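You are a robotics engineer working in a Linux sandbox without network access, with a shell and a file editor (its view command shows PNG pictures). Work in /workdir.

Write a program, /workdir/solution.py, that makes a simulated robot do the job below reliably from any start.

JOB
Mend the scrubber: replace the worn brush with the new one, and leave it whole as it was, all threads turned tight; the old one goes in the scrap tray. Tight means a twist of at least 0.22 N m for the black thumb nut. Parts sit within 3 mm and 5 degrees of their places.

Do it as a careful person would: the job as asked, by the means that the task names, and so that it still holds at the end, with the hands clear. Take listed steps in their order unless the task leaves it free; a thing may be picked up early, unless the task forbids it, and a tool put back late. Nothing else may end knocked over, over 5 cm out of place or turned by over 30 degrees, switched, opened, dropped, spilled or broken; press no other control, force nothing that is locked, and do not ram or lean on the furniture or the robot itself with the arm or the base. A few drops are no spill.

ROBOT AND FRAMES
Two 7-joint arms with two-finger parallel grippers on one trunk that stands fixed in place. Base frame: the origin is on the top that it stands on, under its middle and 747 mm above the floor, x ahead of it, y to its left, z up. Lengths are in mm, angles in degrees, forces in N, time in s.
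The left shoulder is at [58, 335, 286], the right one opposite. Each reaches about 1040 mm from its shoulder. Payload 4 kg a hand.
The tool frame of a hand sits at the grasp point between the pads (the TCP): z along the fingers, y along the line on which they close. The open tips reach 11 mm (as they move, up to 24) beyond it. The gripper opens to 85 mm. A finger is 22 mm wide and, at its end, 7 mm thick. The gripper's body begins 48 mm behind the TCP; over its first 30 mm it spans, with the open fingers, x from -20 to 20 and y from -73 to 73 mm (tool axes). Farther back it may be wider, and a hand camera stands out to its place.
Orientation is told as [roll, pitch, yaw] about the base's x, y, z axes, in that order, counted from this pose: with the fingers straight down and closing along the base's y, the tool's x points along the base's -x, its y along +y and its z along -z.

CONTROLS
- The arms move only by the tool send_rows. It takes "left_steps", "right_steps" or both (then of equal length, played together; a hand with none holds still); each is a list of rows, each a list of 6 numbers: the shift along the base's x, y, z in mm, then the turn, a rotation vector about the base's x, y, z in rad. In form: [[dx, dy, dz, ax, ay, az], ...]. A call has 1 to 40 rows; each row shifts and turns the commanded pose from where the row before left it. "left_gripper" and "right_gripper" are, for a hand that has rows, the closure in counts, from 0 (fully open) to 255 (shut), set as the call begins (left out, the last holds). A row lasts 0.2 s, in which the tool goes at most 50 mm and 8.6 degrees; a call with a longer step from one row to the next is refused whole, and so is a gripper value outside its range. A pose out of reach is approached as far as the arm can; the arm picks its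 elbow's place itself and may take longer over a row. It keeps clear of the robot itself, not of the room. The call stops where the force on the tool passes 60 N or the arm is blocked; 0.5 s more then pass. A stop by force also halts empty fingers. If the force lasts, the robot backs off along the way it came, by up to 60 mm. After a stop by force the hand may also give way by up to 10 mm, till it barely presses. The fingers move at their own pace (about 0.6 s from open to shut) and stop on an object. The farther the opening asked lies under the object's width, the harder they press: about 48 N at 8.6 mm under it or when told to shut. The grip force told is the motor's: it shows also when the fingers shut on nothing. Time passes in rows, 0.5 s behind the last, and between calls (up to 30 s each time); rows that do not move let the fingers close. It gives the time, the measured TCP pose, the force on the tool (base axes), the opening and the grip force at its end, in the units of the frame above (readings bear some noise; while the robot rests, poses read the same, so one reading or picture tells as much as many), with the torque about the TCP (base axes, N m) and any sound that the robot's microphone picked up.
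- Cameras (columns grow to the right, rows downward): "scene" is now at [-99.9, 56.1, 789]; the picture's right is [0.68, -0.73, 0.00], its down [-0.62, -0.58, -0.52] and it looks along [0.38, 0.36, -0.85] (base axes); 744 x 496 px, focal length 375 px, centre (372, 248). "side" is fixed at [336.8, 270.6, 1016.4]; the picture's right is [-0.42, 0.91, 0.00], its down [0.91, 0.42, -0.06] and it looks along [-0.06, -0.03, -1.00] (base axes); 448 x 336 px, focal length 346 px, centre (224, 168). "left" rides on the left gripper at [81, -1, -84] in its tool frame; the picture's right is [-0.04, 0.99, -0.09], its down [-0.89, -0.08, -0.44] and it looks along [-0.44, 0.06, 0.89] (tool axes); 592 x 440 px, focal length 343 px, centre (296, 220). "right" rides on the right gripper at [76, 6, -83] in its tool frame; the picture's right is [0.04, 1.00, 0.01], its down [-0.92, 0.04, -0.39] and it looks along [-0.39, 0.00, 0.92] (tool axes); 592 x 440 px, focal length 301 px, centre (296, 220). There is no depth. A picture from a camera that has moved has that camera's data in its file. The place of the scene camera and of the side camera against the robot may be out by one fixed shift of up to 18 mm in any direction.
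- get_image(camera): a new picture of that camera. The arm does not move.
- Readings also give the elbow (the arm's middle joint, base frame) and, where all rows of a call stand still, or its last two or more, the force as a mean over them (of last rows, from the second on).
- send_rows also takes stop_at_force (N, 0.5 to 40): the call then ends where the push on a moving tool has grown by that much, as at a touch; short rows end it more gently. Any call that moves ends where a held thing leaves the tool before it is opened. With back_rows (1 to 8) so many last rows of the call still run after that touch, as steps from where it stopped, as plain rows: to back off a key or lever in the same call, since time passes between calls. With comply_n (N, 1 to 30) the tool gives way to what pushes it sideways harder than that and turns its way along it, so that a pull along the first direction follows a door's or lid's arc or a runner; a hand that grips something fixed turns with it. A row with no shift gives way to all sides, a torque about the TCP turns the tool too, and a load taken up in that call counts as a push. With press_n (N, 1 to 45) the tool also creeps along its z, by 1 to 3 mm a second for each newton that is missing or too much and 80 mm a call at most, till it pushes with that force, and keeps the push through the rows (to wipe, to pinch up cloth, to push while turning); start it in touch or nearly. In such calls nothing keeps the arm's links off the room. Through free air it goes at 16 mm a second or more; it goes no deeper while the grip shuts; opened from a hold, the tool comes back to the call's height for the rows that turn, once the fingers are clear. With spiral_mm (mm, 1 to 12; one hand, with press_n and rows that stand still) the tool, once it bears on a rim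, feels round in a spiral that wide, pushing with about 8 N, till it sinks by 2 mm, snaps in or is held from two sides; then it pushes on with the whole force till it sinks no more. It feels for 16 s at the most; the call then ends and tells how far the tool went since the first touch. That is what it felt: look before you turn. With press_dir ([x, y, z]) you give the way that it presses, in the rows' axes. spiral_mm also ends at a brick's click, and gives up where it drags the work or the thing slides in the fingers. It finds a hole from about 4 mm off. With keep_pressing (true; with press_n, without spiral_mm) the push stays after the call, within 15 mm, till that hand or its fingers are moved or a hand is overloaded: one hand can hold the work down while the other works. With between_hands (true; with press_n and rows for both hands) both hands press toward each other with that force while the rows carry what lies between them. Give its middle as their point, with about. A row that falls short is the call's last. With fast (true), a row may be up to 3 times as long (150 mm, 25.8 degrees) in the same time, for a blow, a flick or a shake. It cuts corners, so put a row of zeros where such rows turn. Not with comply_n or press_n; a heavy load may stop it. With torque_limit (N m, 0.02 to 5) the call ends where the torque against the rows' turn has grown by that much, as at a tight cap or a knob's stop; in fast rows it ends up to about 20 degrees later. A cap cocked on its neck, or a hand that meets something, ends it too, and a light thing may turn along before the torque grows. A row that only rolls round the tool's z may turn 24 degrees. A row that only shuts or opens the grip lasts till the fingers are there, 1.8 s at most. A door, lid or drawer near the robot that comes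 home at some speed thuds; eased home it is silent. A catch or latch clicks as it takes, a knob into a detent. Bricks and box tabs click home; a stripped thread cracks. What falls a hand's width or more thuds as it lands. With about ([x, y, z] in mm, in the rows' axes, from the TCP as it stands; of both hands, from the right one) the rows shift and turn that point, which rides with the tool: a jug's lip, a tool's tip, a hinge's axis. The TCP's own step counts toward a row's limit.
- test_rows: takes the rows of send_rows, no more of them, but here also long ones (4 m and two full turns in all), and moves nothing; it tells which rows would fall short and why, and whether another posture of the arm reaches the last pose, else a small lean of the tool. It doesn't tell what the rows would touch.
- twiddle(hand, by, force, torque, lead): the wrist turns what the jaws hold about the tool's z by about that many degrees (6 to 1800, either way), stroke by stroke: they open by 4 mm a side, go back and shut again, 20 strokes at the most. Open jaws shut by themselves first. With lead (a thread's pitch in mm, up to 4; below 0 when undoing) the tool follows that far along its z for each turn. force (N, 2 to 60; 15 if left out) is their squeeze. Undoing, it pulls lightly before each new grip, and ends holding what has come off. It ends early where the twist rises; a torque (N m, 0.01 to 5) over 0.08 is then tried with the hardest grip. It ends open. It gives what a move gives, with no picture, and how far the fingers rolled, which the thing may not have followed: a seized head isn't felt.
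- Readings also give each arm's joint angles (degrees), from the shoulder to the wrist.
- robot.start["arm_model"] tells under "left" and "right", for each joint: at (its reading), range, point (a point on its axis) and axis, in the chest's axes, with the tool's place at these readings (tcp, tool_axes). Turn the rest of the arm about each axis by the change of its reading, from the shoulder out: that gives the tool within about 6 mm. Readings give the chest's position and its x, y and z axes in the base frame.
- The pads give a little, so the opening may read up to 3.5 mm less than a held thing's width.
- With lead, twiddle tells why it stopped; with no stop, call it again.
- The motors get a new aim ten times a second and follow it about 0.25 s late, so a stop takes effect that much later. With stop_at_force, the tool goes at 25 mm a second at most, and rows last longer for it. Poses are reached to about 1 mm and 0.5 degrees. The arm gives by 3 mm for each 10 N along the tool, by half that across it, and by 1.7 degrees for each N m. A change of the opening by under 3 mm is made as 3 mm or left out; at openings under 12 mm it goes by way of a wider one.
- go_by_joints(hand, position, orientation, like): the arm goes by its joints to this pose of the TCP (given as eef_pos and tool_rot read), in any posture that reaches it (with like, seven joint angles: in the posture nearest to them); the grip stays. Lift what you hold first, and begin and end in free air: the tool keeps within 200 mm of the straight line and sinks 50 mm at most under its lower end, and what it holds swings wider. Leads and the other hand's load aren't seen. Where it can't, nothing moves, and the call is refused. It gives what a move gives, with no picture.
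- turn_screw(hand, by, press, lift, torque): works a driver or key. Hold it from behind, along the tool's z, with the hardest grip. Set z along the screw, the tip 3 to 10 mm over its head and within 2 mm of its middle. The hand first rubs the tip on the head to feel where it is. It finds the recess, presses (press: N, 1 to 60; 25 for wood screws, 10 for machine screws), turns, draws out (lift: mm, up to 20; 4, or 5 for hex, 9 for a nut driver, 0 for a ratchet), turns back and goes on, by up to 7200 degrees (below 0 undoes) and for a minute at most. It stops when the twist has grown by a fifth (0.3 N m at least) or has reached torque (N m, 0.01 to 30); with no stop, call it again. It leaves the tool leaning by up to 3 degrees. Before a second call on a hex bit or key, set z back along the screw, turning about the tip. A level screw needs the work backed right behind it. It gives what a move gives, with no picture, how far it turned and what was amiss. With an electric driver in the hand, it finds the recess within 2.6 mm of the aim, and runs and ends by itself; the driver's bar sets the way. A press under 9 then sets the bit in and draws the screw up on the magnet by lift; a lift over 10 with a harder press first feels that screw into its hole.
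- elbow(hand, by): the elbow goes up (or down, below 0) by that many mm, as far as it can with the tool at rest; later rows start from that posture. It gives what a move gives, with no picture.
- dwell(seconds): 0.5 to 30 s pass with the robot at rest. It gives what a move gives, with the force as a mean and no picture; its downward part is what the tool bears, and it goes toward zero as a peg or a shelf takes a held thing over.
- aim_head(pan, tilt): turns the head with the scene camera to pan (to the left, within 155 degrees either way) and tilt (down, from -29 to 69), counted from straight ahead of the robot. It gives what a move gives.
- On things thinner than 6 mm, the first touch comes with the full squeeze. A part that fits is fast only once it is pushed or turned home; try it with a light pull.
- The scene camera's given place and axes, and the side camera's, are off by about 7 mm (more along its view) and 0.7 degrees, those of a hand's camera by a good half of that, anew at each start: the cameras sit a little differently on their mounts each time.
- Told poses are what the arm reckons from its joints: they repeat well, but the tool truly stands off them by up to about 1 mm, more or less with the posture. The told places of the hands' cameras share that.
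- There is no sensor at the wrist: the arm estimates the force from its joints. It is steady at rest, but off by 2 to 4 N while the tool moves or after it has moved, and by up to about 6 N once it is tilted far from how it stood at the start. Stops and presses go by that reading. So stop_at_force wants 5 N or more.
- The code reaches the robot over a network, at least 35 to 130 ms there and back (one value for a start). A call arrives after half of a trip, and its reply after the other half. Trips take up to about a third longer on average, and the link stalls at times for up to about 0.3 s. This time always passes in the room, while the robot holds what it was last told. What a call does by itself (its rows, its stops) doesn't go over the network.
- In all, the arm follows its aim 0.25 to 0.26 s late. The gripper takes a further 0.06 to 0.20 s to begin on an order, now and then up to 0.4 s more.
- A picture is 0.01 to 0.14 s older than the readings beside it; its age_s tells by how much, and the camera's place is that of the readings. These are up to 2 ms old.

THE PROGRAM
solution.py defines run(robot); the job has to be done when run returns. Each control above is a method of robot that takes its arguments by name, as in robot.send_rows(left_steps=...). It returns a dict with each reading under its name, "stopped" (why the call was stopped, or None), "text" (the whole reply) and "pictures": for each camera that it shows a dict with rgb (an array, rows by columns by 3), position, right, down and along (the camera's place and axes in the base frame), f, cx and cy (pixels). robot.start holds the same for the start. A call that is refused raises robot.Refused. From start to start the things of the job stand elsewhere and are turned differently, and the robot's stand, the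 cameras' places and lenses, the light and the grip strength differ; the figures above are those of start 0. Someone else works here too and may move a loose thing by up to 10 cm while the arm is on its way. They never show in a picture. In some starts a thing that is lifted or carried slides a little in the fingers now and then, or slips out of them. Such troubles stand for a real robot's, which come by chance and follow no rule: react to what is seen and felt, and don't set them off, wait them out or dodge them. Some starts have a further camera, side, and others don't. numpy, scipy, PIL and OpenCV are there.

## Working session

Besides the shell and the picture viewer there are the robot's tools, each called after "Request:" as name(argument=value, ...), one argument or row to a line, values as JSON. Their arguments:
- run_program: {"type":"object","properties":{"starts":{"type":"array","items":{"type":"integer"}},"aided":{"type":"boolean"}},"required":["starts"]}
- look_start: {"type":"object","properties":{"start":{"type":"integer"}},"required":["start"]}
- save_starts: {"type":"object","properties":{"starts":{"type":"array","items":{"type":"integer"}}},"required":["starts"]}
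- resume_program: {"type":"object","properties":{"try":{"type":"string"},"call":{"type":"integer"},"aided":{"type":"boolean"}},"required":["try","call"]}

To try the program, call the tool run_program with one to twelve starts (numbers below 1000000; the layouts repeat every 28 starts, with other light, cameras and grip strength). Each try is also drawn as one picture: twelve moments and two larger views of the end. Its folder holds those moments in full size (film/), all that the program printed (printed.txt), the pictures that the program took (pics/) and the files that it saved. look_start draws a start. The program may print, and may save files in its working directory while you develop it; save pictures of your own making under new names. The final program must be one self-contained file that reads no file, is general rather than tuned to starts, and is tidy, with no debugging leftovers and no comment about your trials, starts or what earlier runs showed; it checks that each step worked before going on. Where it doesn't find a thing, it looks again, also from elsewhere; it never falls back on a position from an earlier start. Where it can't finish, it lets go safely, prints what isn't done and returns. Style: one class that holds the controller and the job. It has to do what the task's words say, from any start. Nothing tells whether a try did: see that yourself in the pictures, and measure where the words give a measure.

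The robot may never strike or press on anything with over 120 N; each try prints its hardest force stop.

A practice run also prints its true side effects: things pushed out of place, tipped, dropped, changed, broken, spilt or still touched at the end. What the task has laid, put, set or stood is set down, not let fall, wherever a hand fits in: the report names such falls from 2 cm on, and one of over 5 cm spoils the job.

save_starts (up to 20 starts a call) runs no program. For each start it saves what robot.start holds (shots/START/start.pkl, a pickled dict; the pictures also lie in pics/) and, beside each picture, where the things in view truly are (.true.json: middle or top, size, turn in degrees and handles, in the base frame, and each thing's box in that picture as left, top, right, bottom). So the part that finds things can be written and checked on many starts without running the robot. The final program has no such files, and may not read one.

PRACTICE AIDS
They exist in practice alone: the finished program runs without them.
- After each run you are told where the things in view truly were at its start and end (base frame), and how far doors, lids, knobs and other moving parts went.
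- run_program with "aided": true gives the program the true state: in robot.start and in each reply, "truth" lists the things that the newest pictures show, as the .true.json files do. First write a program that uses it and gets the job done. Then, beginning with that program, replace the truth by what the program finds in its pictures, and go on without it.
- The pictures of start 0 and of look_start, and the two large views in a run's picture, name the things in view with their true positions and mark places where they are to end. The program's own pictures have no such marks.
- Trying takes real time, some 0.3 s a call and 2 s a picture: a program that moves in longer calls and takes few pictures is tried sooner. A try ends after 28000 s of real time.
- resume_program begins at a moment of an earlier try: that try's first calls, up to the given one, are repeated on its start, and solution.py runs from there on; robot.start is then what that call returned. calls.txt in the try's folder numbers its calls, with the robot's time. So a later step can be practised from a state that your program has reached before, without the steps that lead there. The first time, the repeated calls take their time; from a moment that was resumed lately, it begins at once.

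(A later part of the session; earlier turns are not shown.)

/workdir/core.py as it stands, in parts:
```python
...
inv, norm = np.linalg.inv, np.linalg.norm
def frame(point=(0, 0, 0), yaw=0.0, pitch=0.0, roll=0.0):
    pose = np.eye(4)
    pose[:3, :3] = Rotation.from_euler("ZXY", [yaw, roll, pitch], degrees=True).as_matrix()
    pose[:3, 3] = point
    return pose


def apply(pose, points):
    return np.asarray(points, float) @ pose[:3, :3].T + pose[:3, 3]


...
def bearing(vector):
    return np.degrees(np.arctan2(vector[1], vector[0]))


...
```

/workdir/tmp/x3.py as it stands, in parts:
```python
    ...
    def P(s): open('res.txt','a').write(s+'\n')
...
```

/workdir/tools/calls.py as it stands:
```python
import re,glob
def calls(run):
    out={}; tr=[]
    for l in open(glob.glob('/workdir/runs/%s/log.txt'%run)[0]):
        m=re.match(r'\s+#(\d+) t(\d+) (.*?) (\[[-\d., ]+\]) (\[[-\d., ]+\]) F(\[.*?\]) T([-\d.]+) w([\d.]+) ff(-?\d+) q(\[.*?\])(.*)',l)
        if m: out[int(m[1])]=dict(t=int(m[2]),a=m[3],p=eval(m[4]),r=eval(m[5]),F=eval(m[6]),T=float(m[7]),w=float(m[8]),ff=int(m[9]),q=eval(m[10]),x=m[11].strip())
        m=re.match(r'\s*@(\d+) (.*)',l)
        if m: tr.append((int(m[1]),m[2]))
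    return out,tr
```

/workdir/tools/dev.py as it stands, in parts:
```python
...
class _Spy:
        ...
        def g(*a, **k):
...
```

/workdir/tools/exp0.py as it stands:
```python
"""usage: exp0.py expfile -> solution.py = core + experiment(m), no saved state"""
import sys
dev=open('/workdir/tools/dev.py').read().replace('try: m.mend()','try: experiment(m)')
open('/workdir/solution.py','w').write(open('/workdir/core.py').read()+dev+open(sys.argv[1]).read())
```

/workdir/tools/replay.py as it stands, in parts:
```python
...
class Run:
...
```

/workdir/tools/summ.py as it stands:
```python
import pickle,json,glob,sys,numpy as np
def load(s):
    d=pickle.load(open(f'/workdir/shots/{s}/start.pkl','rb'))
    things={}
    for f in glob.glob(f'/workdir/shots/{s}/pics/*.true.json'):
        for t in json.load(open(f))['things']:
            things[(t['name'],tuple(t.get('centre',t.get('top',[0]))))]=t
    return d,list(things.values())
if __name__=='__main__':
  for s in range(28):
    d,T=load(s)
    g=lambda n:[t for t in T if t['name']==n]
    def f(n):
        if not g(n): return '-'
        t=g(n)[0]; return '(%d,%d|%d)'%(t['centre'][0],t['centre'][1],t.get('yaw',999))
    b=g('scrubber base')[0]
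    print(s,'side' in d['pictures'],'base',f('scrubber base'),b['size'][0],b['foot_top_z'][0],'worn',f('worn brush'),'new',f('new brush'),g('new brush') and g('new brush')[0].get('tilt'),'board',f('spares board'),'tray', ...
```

Request:
run_program(
  starts=[56,33,36,31,1],
  aided=true,
)

```text
start 56: the program ran to its end; ended at 168 s after 147 calls; force stops 0; side effects: none; picture: runs/014_start56/film.png
truly, at the start (base frame, mm): scrubber base middle [289.0, 346.0, 36.0], turned 62.0 degrees; new brush middle [275.0, 683.0, 28.0], turned 101.0 degrees; clamp bar middle [247.0, 266.0, 63.0], turned 62.0 degrees; side brush middle [326.0, 415.0, 31.0], turned -118.0 degrees; clamp bar middle [332.0, 426.0, 63.0], turned -118.0 degrees; black thumb nut middle [290.0, 243.0, 78.0], turned -59.0 degrees; black thumb nut middle [203.0, 289.0, 77.0], turned 107.0 degrees; black thumb nut middle [376.0, 403.0, 76.0], turned 62.0 degrees; black thumb nut middle [289.0, 449.0, 76.0], turned 62.0 degrees; worn brush middle [250.0, 272.0, 31.0], turned 62.0 degrees; scrub scrap top [184.0, 132.0, -3.0], turned 62.0 degrees; scrap tray middle [184.0, 132.0, 10.0], turned 62.0 degrees; spares board middle [303.0, 664.0, -3.0], turned 53.0 degrees
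truly, at the end (base frame, mm): scrubber base middle [290.0, 347.0, 36.0], turned 62.0 degrees; new brush middle [275.0, 683.0, 28.0], turned 101.0 degrees; clamp bar middle [247.0, 266.0, 63.0], turned 62.0 degrees; side brush middle [327.0, 416.0, 31.0], turned -118.0 degrees; clamp bar middle [333.0, 427.0, 63.0], turned -118.0 degrees; black thumb nut middle [290.0, 243.0, 78.0], turned -59.0 degrees; black thumb nut middle [204.0, 290.0, 77.0], turned 107.0 degrees; black thumb nut middle [376.0, 403.0, 76.0], turned 45.0 degrees; black thumb nut middle [289.0, 450.0, 76.0], turned 62.0 degrees; worn brush middle [250.0, 272.0, 31.0], turned 62.0 degrees; scrub scrap top [184.0, 132.0, -3.0], turned 62.0 degrees; spares board middle [303.0, 664.0, -3.0], turned 53.0 degrees; scrap tray middle [184.0, 132.0, 10.0], turned 62.0 degrees

start 33: the program ran to its end; ended at 175 s after 148 calls; force stops 0; side effects: none; picture: runs/014_start33/film.png
truly, at the start (base frame, mm): scrubber base middle [519.0, -498.0, 43.0], turned -43.0 degrees; new brush middle [778.0, -682.0, 34.0], turned -108.0 degrees; clamp bar middle [444.0, -429.0, 74.0], turned -43.0 degrees; side brush middle [584.0, -558.0, 37.0], turned 137.0 degrees; clamp bar middle [594.0, -567.0, 73.0], turned 137.0 degrees; black thumb nut middle [407.0, -470.0, 90.0], turned 74.0 degrees; black thumb nut middle [482.0, -388.0, 90.0], turned 77.0 degrees; black thumb nut middle [557.0, -608.0, 88.0], turned -43.0 degrees; black thumb nut middle [632.0, -526.0, 88.0], turned -43.0 degrees; worn brush middle [450.0, -434.0, 37.0], turned -43.0 degrees; scrub scrap top [278.0, -336.0, -1.0], turned -34.0 degrees; boot scrubber leaflet middle [756.0, -249.0, 125.0], turned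 -52.0 degrees; scrap tray middle [278.0, -336.0, 10.0], turned -34.0 degrees; spares board middle [801.0, -649.0, -1.0], turned -47.0 degrees; yellow t-shirt middle [150.0, 58.0, 21.0], its own corners (two of the hem, then the upper outer ends) [[166.0, 68.0, -4.0], [99.0, 74.0, -4.0], [56.0, 76.0, 0.0], [247.0, 71.0, -4.0]], the middle of its top edge [55.0, 123.0, -4.0], 24% lying open
truly, at the end (base frame, mm): scrubber base middle [519.0, -498.0, 43.0], turned -43.0 degrees; new brush middle [778.0, -682.0, 34.0], turned -108.0 degrees; clamp bar middle [444.0, -429.0, 74.0], turned -43.0 degrees; side brush middle [584.0, -558.0, 37.0], turned 137.0 degrees; clamp bar middle [594.0, -567.0, 73.0], turned 137.0 degrees; black thumb nut middle [407.0, -470.0, 90.0], turned 74.0 degrees; black thumb nut middle [482.0, -388.0, 90.0], turned 77.0 degrees; black thumb nut middle [557.0, -608.0, 88.0], turned -73.0 degrees; black thumb nut middle [632.0, -526.0, 88.0], turned -43.0 degrees; worn brush middle [450.0, -434.0, 37.0], turned -43.0 degrees; scrub scrap top [278.0, -336.0, -1.0], turned -34.0 degrees; spares board middle [801.0, -649.0, -1.0], turned -47.0 degrees; boot scrubber leaflet middle [756.0, -249.0, 125.0], turned -52.0 degrees; scrap tray middle [278.0, -336.0, 10.0], turned -34.0 degrees

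start 36: the program ran to its end; ended at 194 s after 150 calls; force stops 0; side effects: none; picture: runs/014_start36/film.png
truly, at the start (base frame, mm): scrubber base middle [373.0, -377.0, 47.0], turned -31.0 degrees; new brush middle [602.0, -500.0, 38.0], turned 149.0 degrees; clamp bar middle [286.0, -324.0, 78.0], turned -31.0 degrees; side brush middle [448.0, -423.0, 42.0], turned 149.0 degrees; clamp bar middle [460.0, -430.0, 78.0], turned 149.0 degrees; black thumb nut middle [257.0, -371.0, 92.0], turned -31.0 degrees; black thumb nut middle [315.0, -277.0, 93.0], turned 101.0 degrees; black thumb nut middle [431.0, -477.0, 92.0], turned -31.0 degrees; black thumb nut middle [488.0, -383.0, 92.0], turned -31.0 degrees; worn brush middle [292.0, -328.0, 42.0], turned -31.0 degrees; scrub scrap top [197.0, -172.0, 3.0], turned -63.0 degrees; boot scrubber leaflet middle [564.0, -74.0, 129.0], turned -42.0 degrees; spares board middle [611.0, -521.0, 3.0], turned -35.0 degrees
truly, at the end (base frame, mm): scrubber base middle [373.0, -377.0, 47.0], turned -31.0 degrees; new brush middle [602.0, -500.0, 38.0], turned 149.0 degrees; clamp bar middle [286.0, -324.0, 78.0], turned -31.0 degrees; side brush middle [448.0, -423.0, 42.0], turned 149.0 degrees; clamp bar middle [460.0, -430.0, 78.0], turned 149.0 degrees; black thumb nut middle [257.0, -371.0, 92.0], turned -31.0 degrees; black thumb nut middle [315.0, -277.0, 93.0], turned 101.0 degrees; black thumb nut middle [431.0, -477.0, 92.0], turned -31.0 degrees; black thumb nut middle [488.0, -383.0, 92.0], turned -54.0 degrees; worn brush middle [292.0, -328.0, 42.0], turned -31.0 degrees; scrub scrap top [197.0, -172.0, 3.0], turned -63.0 degrees; spares board middle [611.0, -521.0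, 3.0], turned -35.0 degrees; boot scrubber leaflet middle [564.0, -74.0, 129.0], turned -42.0 degrees; scrap tray middle [197.0, -172.0, 14.0], turned -63.0 degrees

start 31: the program ran to its end; ended at 188 s after 147 calls; force stops 0; side effects: none; picture: runs/014_start31/film.png
truly, at the start (base frame, mm): scrubber base middle [413.0, -566.0, 48.0], turned -16.0 degrees; new brush middle [672.0, -774.0, 39.0], turned -21.0 degrees; clamp bar middle [313.0, -537.0, 79.0], turned -16.0 degrees; side brush middle [499.0, -590.0, 42.0], turned 164.0 degrees; clamp bar middle [512.0, -594.0, 79.0], turned 164.0 degrees; black thumb nut middle [297.0, -591.0, 95.0], turned 89.0 degrees; black thumb nut middle [328.0, -483.0, 97.0], turned -81.0 degrees; black thumb nut middle [497.0, -648.0, 94.0], turned -16.0 degrees; black thumb nut middle [528.0, -540.0, 94.0], turned -16.0 degrees; worn brush middle [320.0, -539.0, 43.0], turned -16.0 degrees; scrub scrap top [227.0, -388.0, 3.0], turned -49.0 degrees; scrap tray middle [227.0, -388.0, 15.0], turned -49.0 degrees; boot scrubber leaflet middle [655.0, -337.0, 128.0], turned -43.0 degrees
truly, at the end (base frame, mm): scrubber base middle [413.0, -565.0, 48.0], turned -16.0 degrees; new brush middle [672.0, -774.0, 39.0], turned -21.0 degrees; clamp bar middle [313.0, -537.0, 79.0], turned -16.0 degrees; side brush middle [499.0, -590.0, 42.0], turned 164.0 degrees; clamp bar middle [512.0, -594.0, 79.0], turned 164.0 degrees; black thumb nut middle [297.0, -591.0, 95.0], turned 89.0 degrees; black thumb nut middle [328.0, -483.0, 97.0], turned -81.0 degrees; black thumb nut middle [497.0, -648.0, 94.0], turned -16.0 degrees; black thumb nut middle [528.0, -540.0, 94.0], turned -46.0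 degrees; worn brush middle [320.0, -539.0, 43.0], turned -16.0 degrees; scrub scrap top [227.0, -388.0, 3.0], turned -49.0 degrees; boot scrubber leaflet middle [655.0, -337.0, 128.0], turned -43.0 degrees; spares board middle [635.0, -783.0, 3.0], turned -42.0 degrees; scrap tray middle [227.0, -388.0, 15.0], turned -49.0 degrees

start 1: the program ran to its end; ended at 180 s after 148 calls; force stops 0; side effects: none; picture: runs/014_start1/film.png
truly, at the start (base frame, mm): scrubber base middle [590.0, -392.0, 34.0], turned -59.0 degrees; new brush middle [754.0, -635.0, 28.0], turned -54.0 degrees; clamp bar middle [543.0, -312.0, 62.0], turned -59.0 degrees; side brush middle [631.0, -460.0, 30.0], turned 121.0 degrees; clamp bar middle [638.0, -471.0, 62.0], turned 121.0 degrees; black thumb nut middle [500.0, -338.0, 76.0], turned -59.0 degrees; black thumb nut middle [586.0, -287.0, 77.0], turned -127.0 degrees; black thumb nut middle [595.0, -497.0, 76.0], turned -59.0 degrees; black thumb nut middle [681.0, -446.0, 76.0], turned -59.0 degrees; worn brush middle [547.0, -318.0, 30.0], turned -59.0 degrees; scrub scrap top [330.0, -299.0, -5.0], turned -38.0 degrees; boot scrubber leaflet middle [735.0, -201.0, 119.0], turned -36.0 degrees; scrap tray middle [330.0, -299.0, 7.0], turned -38.0 degrees
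truly, at the end (base frame, mm): scrubber base middle [590.0, -392.0, 34.0], turned -59.0 degrees; new brush middle [754.0, -635.0, 28.0], turned -54.0 degrees; clamp bar middle [543.0, -312.0, 62.0], turned -59.0 degrees; side brush middle [631.0, -461.0, 30.0], turned 121.0 degrees; clamp bar middle [638.0, -471.0, 62.0], turned 121.0 degrees; black thumb nut middle [500.0, -338.0, 76.0], turned -85.0 degrees; black thumb nut middle [586.0, -287.0, 77.0], turned -127.0 degrees; black thumb nut middle [595.0, -497.0, 76.0], turned -59.0 degrees; black thumb nut middle [681.0, -446.0, 76.0], turned -59.0 degrees; worn brush middle [547.0, -318.0, 30.0], turned -59.0 degrees; scrub scrap top [330.0, -299.0, -5.0], turned -38.0 degrees; scrap tray middle [330.0, -299.0, 7.0], turned -38.0 degrees; boot scrubber leaflet middle [735.0, -201.0, 119.0], turned -36.0 degrees
```

```bash
cd /workdir && for s in 56 33 36 31 1; do echo "== $s"; sed -e 's/base 0 //g' -e 's/0\././g' runs/014_start$s/res.txt; done
```

```text
== 56
s .946 nut 0
light 27(.05>-.09) ff18 nut 9 | 18(.07>.15) nut 10
none .1:*2(-.15>-.11) .15:*6(-.07>-.06) .2:*8(-.13>-.12) .3:*17(-.21>-.04) nut 10
still .1:*1(-.22>-.33) .15:*3(-.10>-.24) .2:*8(-.02>-.17) .3:17(-.04>.12) nut 10
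slow .1:*0(-.12>.04) .15:*8(.01>-.09) .2:*11(-.08>-.11) .3:19(-.10>.20) nut 10
undo -63(-.43>-.08) nut -53
mid .1:*46(-.10>-.09) nut -7 .15:*48(-.10>-.04) nut -22 .2:81(-.10>-.04) nut -4 .3:*30(-.06>-.09) nut -37
down 81(-.02>-.01) nut -19
full 12(-.16>-.01) nut -7 | 12(-.07>-.04) nut 4 | *11(-.04>-.32) nut 15 | 11(.10>.36) nut 16 | 11(-.13>.35) nut 16 | 11(-.07>.33) nut 17
== 33
s 1.062 nut 0
light 27(-.06>.17) ff22 nut 13 | 17(-.03>.33) nut 14
none .1:*2(-.03>-.37) .15:*1(-.18>-.32) .2:*2(.06>-.22) .3:*12(-.15>-.07) nut 13
still .1:*17(.10>-.07) .15:*9(-.01>-.20) .2:*1(-.01>-.37) .3:*13(-.19>-.41) nut 13
slow .1:*0(.06>.01) .15:*0(-.01>-.05) .2:*1(-.07>-.01) .3:*5(-.24>-.36) nut 13
undo -63(-.37>-.01) nut -50
mid .1:*47(-.02>-.12) nut -5 .15:*57(-.04>.05) nut -10 .2:81(.07>.01) nut 5 .3:*70(.06>-.23) nut 12
down 80(-.05>.10) nut 12
full *0(-.01>-.08) nut 12 | *4(.07>-.45) nut 16 | *5(.21>-.44) nut 21 | *1(-.09>-.49) nut 24 | *1(-.28>-.17) nut 26 | *2(.03>-.39) nut 30
== 36
s 1.058 nut 0
light 27(.13>.15) ff20 nut 8 | 18(-.08>.35) nut 9
none .1:*1(.03>-.11) .15:18(.03>.23) .2:*3(-.10>-.15) .3:18(.00>.13) nut 9
still .1:*-0(.06>-.03) .15:*1(.03>.17) .2:18(.03>.17) .3:18(.11>.12) nut 9
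slow .1:*0(.07>-.11) .15:*19(.06>-.08) .2:*1(-.04>.11) .3:19(-.11>.37) nut 9
undo -63(-.23>.13) nut -54
mid .1:*54(.11>.03) nut -7 .15:*79(.17>-.22) nut 9 .2:*79(.06>.03) nut 9 .3:80(.09>.22) nut 9
down 81(.07>.28) nut 8
full 12(.18>.40) nut 11 | 11(-.01>.38) nut 15 | 11(.02>.38) nut 18 | 11(-.10>.54) nut 22 | 11(-.13>.69) nut 23 | 11(-.17>.52) nut 23
== 31
s 1.083 nut 0
light 27(.25>.15) ff27 nut 9 | 18(.26>.44) nut 10
none .1:*1(.09>.09) .15:*3(.07>-.28) .2:*0(.31>.12) .3:17(.33>.46) nut 10
still .1:*2(.01>-.21) .15:*17(.09>-.07) .2:17(.31>.42) .3:*16(.13>-.21) nut 10
slow .1:*-0(.13>.07) .15:*-0(.13>.24) .2:*19(.05>.16) .3:*0(.10>.26) nut 10
undo -63(.04>.19) nut -53
mid .1:*54(.16>.22) nut -7 .15:*71(.20>-.14) nut 5 .2:*43(-.06>.04) nut -15 .3:81(.17>.46) nut 3
down 81(.15>.36) nut 10
full 11(.36>.66) nut 19 | 10(.12>1.09) nut 29 | *6(.08>-.12) nut 30 | *6(.07>-.01) nut 30 | *8(.07>.03) nut 30 | 10(-.12>1.20) nut 30
== 1
s .963 nut 0
light 27(.06>.26) ff19 nut 7 | 18(.13>-.04) nut 7
none .1:*1(-.04>-.11) .15:*1(-.13>-.24) .2:*0(-.16>-.05) .3:18(.13>.00) nut 7
still .1:*1(.08>-.21) .15:*0(-.09>-.04) .2:18(.18>.06) .3:*5(-.09>-.27) nut 8
slow .1:*-0(.00>-.13) .15:*1(-.07>-.15) .2:19(-.09>.18) .3:20(-.04>.11) nut 8
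undo -63(-.32>-.06) nut -55
mid .1:*43(-.07>-.01) nut -12 .15:*70(-.07>-.24) nut -4 .2:*80(-.09>-.08) nut 5 .3:81(-.17>.15) nut 5
down 80(-.02>.17) nut 6
full *0(.28>.12) nut 7 | *1(.06>-.41) nut 8 | *11(-.23>-.17) nut 19 | *3(-.14>-.27) nut 20 | 10(-.22>.82) nut 25 | 10(-.09>.46) nut 26
```

```bash
cd /workdir && python3 - <<'E'
import sys; sys.path.insert(0,'tools')
from calls import calls
for s in (56,33,36,31,1):
    C,_=calls('014_start%d'%s); ks=sorted(C); o=[]
    for a,b in zip(ks,ks[1:]):
        if C[b]['w']>C[a]['w']+5 and C[a]['w']<40:
            o.append('%s%d:%.2f'%('*' if 'stopped' in C[a]['x'] else '',C[a]['ff'],C[a]['T']-C[b]['T']))
    print(s,'light',*o[:2],'| tight',*[x for x in o[2:14] if x[0]!='*'],'| mid',*o[14:23],'| down',o[23],'| full',*o[24:])
C,_=calls('014_start56')
for k in sorted(C):
    if 104<k<116: print(k,C[k]['a'],C[k]['p'],C[k]['r'][2],C[k]['F'],C[k]['T'],C[k]['w'],C[k]['ff'])
E
```

```text
56 light 18:0.03 18:0.23 | tight 18:0.24 18:0.25 | mid 44:0.01 *16:-0.08 44:0.01 *16:-0.02 44:0.01 16:0.03 44:-0.07 *16:-0.03 44:-0.03 | down 17:-0.02 | full 44:0.09 44:0.06 *44:-0.20 44:0.44 44:0.44 44:0.40
33 light 22:0.26 17:0.39 | tight | mid 58:0.00 *16:-0.05 58:0.02 *17:0.03 57:-0.08 18:0.19 58:0.00 *17:-0.23 57:-0.14 | down 19:0.13 | full *58:-0.03 *58:-0.47 *58:-0.39 *58:-0.46 *58:-0.21 *58:-0.45
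36 light 20:0.12 18:0.21 | tight 17:0.24 17:0.02 16:0.14 18:0.12 17:0.30 | mid 46:0.02 *20:-0.01 45:-0.05 *17:-0.20 46:0.02 *18:-0.05 46:0.02 18:0.26 45:0.02 | down 20:0.23 | full 46:0.23 46:0.39 46:0.45 46:0.44 46:0.58 46:0.52
31 light 27:0.04 24:0.26 | tight 24:0.34 23:0.15 | mid 77:0.03 *26:0.02 78:0.00 *20:-0.31 78:-0.02 *22:-0.03 78:0.02 22:0.15 78:-0.14 | down 21:0.27 | full 78:0.55 78:0.92 *77:-0.31 *77:-0.22 *78:-0.15 78:1.04
1 light 19:0.29 18:0.02 | tight 17:0.11 19:0.07 18:0.13 19:0.20 | mid 55:-0.01 *21:-0.08 55:0.03 *16:-0.10 55:0.07 *16:-0.06 55:-0.01 18:0.33 55:-0.12 | down 18:0.31 | full *55:0.11 *55:-0.30 *54:-0.22 *54:-0.20 55:0.91 54:0.45
105 [0.3, 10] [376.3, 402.8, 97.4] -137.1 [-0.3, 0.5, -2.3] -0.09 28.3 16
107 [128, 1] [376.3, 402.8, 97.4] -137.1 [-0.3, 0.5, -2.2] -0.06 42.4 0
108 [4] [376.4, 403.2, 97.5] -170.0 [-0.9, -0.4, -1.7] -0.04 42.4 0
109 [230, 1] [376.4, 403.0, 97.5] -170.0 [-1.1, -0.9, -1.9] -0.07 28.3 43
110 [7] [376.2, 403.3, 97.7] -107.0 [-0.1, 2.0, -3.4] -0.05 28.3 44
111 [128, 1] [376.2, 403.3, 97.7] -107.0 [-0.1, 2.3, -3.2] -0.02 42.0 0
112 [2] [376.2, 403.3, 97.7] -107.0 [-0.2, 2.2, -3.2] -0.02 42.0 0
113 [180, 1] [376.2, 403.3, 97.7] -107.0 [0.0, 2.1, -3.2] -0.02 28.3 16
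114 [10] [376.4, 402.9, 97.5] 172.0 [0.0, -0.9, -1.0] -0.01 28.3 17
```

```bash
cd /workdir
python3 - <<'E'
import sys; sys.path.insert(0,'tools')
from summ import load
from replay import *
for s in range(28):
    d,T=load(s); g=lambda n:[t for t in T if t['name']==n][0]
    b=g('scrubber base'); w=g('worn brush'); n=g('new brush'); t=g('scrap tray')
    B=frame(b['centre'],bearing(np.subtract(b['centre'],w['centre']))-90)
    print(s,apply(inv(B),n['centre'])[:2].astype(int),n['tilt'],apply(inv(B),t['centre'])[:2].astype(int),end='; ')
print()
for run in ('011_start56','011_start61','011_start42'):
    r=Run(run); print(run,[n for n in r.P if n<85])
E
grep -n "calibrate\|measure_scr\|see_tray" runs/011_start*/log.txt | cut -c1-170 | awk -F: '$2<130'; ls runs/011_start61 runs/011_start56
```

```text
0 [-169  291] 0 [   6 -238]; 1 [-19 292] 0 [ 178 -211]; 2 [152 288] 0 [-232 -196]; 3 [131 305] 0 [-120 -226]; runs/011_start42/log.txt:51:  @44 calibrate[..] ->  mount<-1.1 -0.9 9.7 y-0.2 t0.0>
runs/011_start42/log.txt:58:  @48 measure_scrubber[] ->  base<567.4 -543.3 -1.1 y-121.4 t0.0> s0.9534
runs/011_start42/log.txt:76:  @65 see_tray[shot] -> True <346.5 -351.8 30.9 y56.1 t0.0>[251.07 148.03   0.  ]
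runs/011_start56/log.txt:54:  @47 calibrate[..] ->  mount<-1.3 1.4 4.4 y0.2 t0.3>
runs/011_start56/log.txt:61:  @51 measure_scrubber[] ->  base<289.1 346.1 -7.1 y-28.1 t0.0> s0.9463
runs/011_start56/log.txt:82:  @71 see_tray[shot] -> True <183.2 132.8 24.9 y151.9 t0.0>[246. 156.   0.]
runs/011_start61/log.txt:50:  @43 calibrate[..] ->  mount<-3.0 -0.1 9.3 y0.0 t0.1>
runs/011_start61/log.txt:57:  @47 measure_scrubber[] ->  base<519.6 -497.3 -5.3 y-132.5 t0.0> s1.0615
runs/011_start61/log.txt:76:  @65 see_tray[shot] -> True <278.1 -334.3 26.7 y-123.8 t0.0>[255.3  154.19   0.  ]
runs/011_start56:
calls.txt
film
film.png
log.txt
pics
printed.txt
solution.py
state000.pkl
state315.pkl
state403.pkl
state462.pkl
state480.pkl
state521.pkl
state549.pkl
state578.pkl
state700.pkl

runs/011_start61:
calls.txt
film
film.png
log.txt
pics
printed.txt
solution.py
state000.pklTraceback (most recent call last):
  File "<stdin>", line 6, in <module>
  File "<stdin>", line 5, in <lambda>
IndexError: list index out of range
```

```bash
cd /workdir && python3 - <<'E'
import sys; sys.path.insert(0,'tools')
from summ import load
from replay import *
for s in range(28):
    d,T=load(s); g=lambda n:([t for t in T if t['name']==n] or [dict(centre=[0,0,0],tilt='?')])[0]
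    b=g('scrubber base'); w=g('worn brush'); n=g('new brush'); t=g('scrap tray')
    B=frame(b['centre'],bearing(np.subtract(b['centre'],w['centre']))-90)
    print(s,*apply(inv(B),n['centre'])[:2].astype(int),'t',n['tilt'],end='; ')
print()
ims=[]
for run in ('011_start56','011_start61','011_start42'):
    r=Run(run); ns=[n for n in r.P if 44<n<75]; print(run,ns)
E
```

```text
0 -169 291 t 0; 1 -19 292 t 0; 2 152 288 t 0; 3 131 305 t 0; 4 -7 292 t 0; 5 -39 313 t 0; 6 -60 313 t 0; 7 -38 351 t 0; 8 -15 259 t 0; 9 -25 357 t 0; 10 -13 262 t 0; 11 23 355 t 0; 12 19 337 t 0; 13 242 190 t 0; 14 -21 302 t 0; 15 32 264 t 0; 16 -48 288 t 0; 17 -39 274 t 0; 18 -77 250 t 0; 19 25 341 t 0; 20 62 289 t 0; 21 4 265 t 0; 22 92 245 t 0; 23 -136 247 t 0; 24 -30 262 t 0; 25 -106 311 t 0; 26 142 270 t 0; 27 63 245 t 0; 
011_start56 [47, 51, 55, 59, 64, 67, 71]
011_start61 [47, 50, 54, 58, 61, 65, 72]
011_start42 [48, 51, 54, 58, 61, 65, 70]
```

```bash
cd /workdir && python3 - <<'E'
import sys; sys.path.insert(0,'tools')
from replay import *
ims=[]
for run,ns in (('011_start56',(55,59)),('011_start61',(50,54)),('011_start42',(51,54))):
    r=Run(run); ims.append(np.vstack([cv2.resize(cv2.imread(r.P[n][0]),(414,308),interpolation=cv2.INTER_AREA) for n in ns]))
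cv2.imwrite('tmp/m1.png',np.hstack(ims))
E
```

```text
(no output)
```

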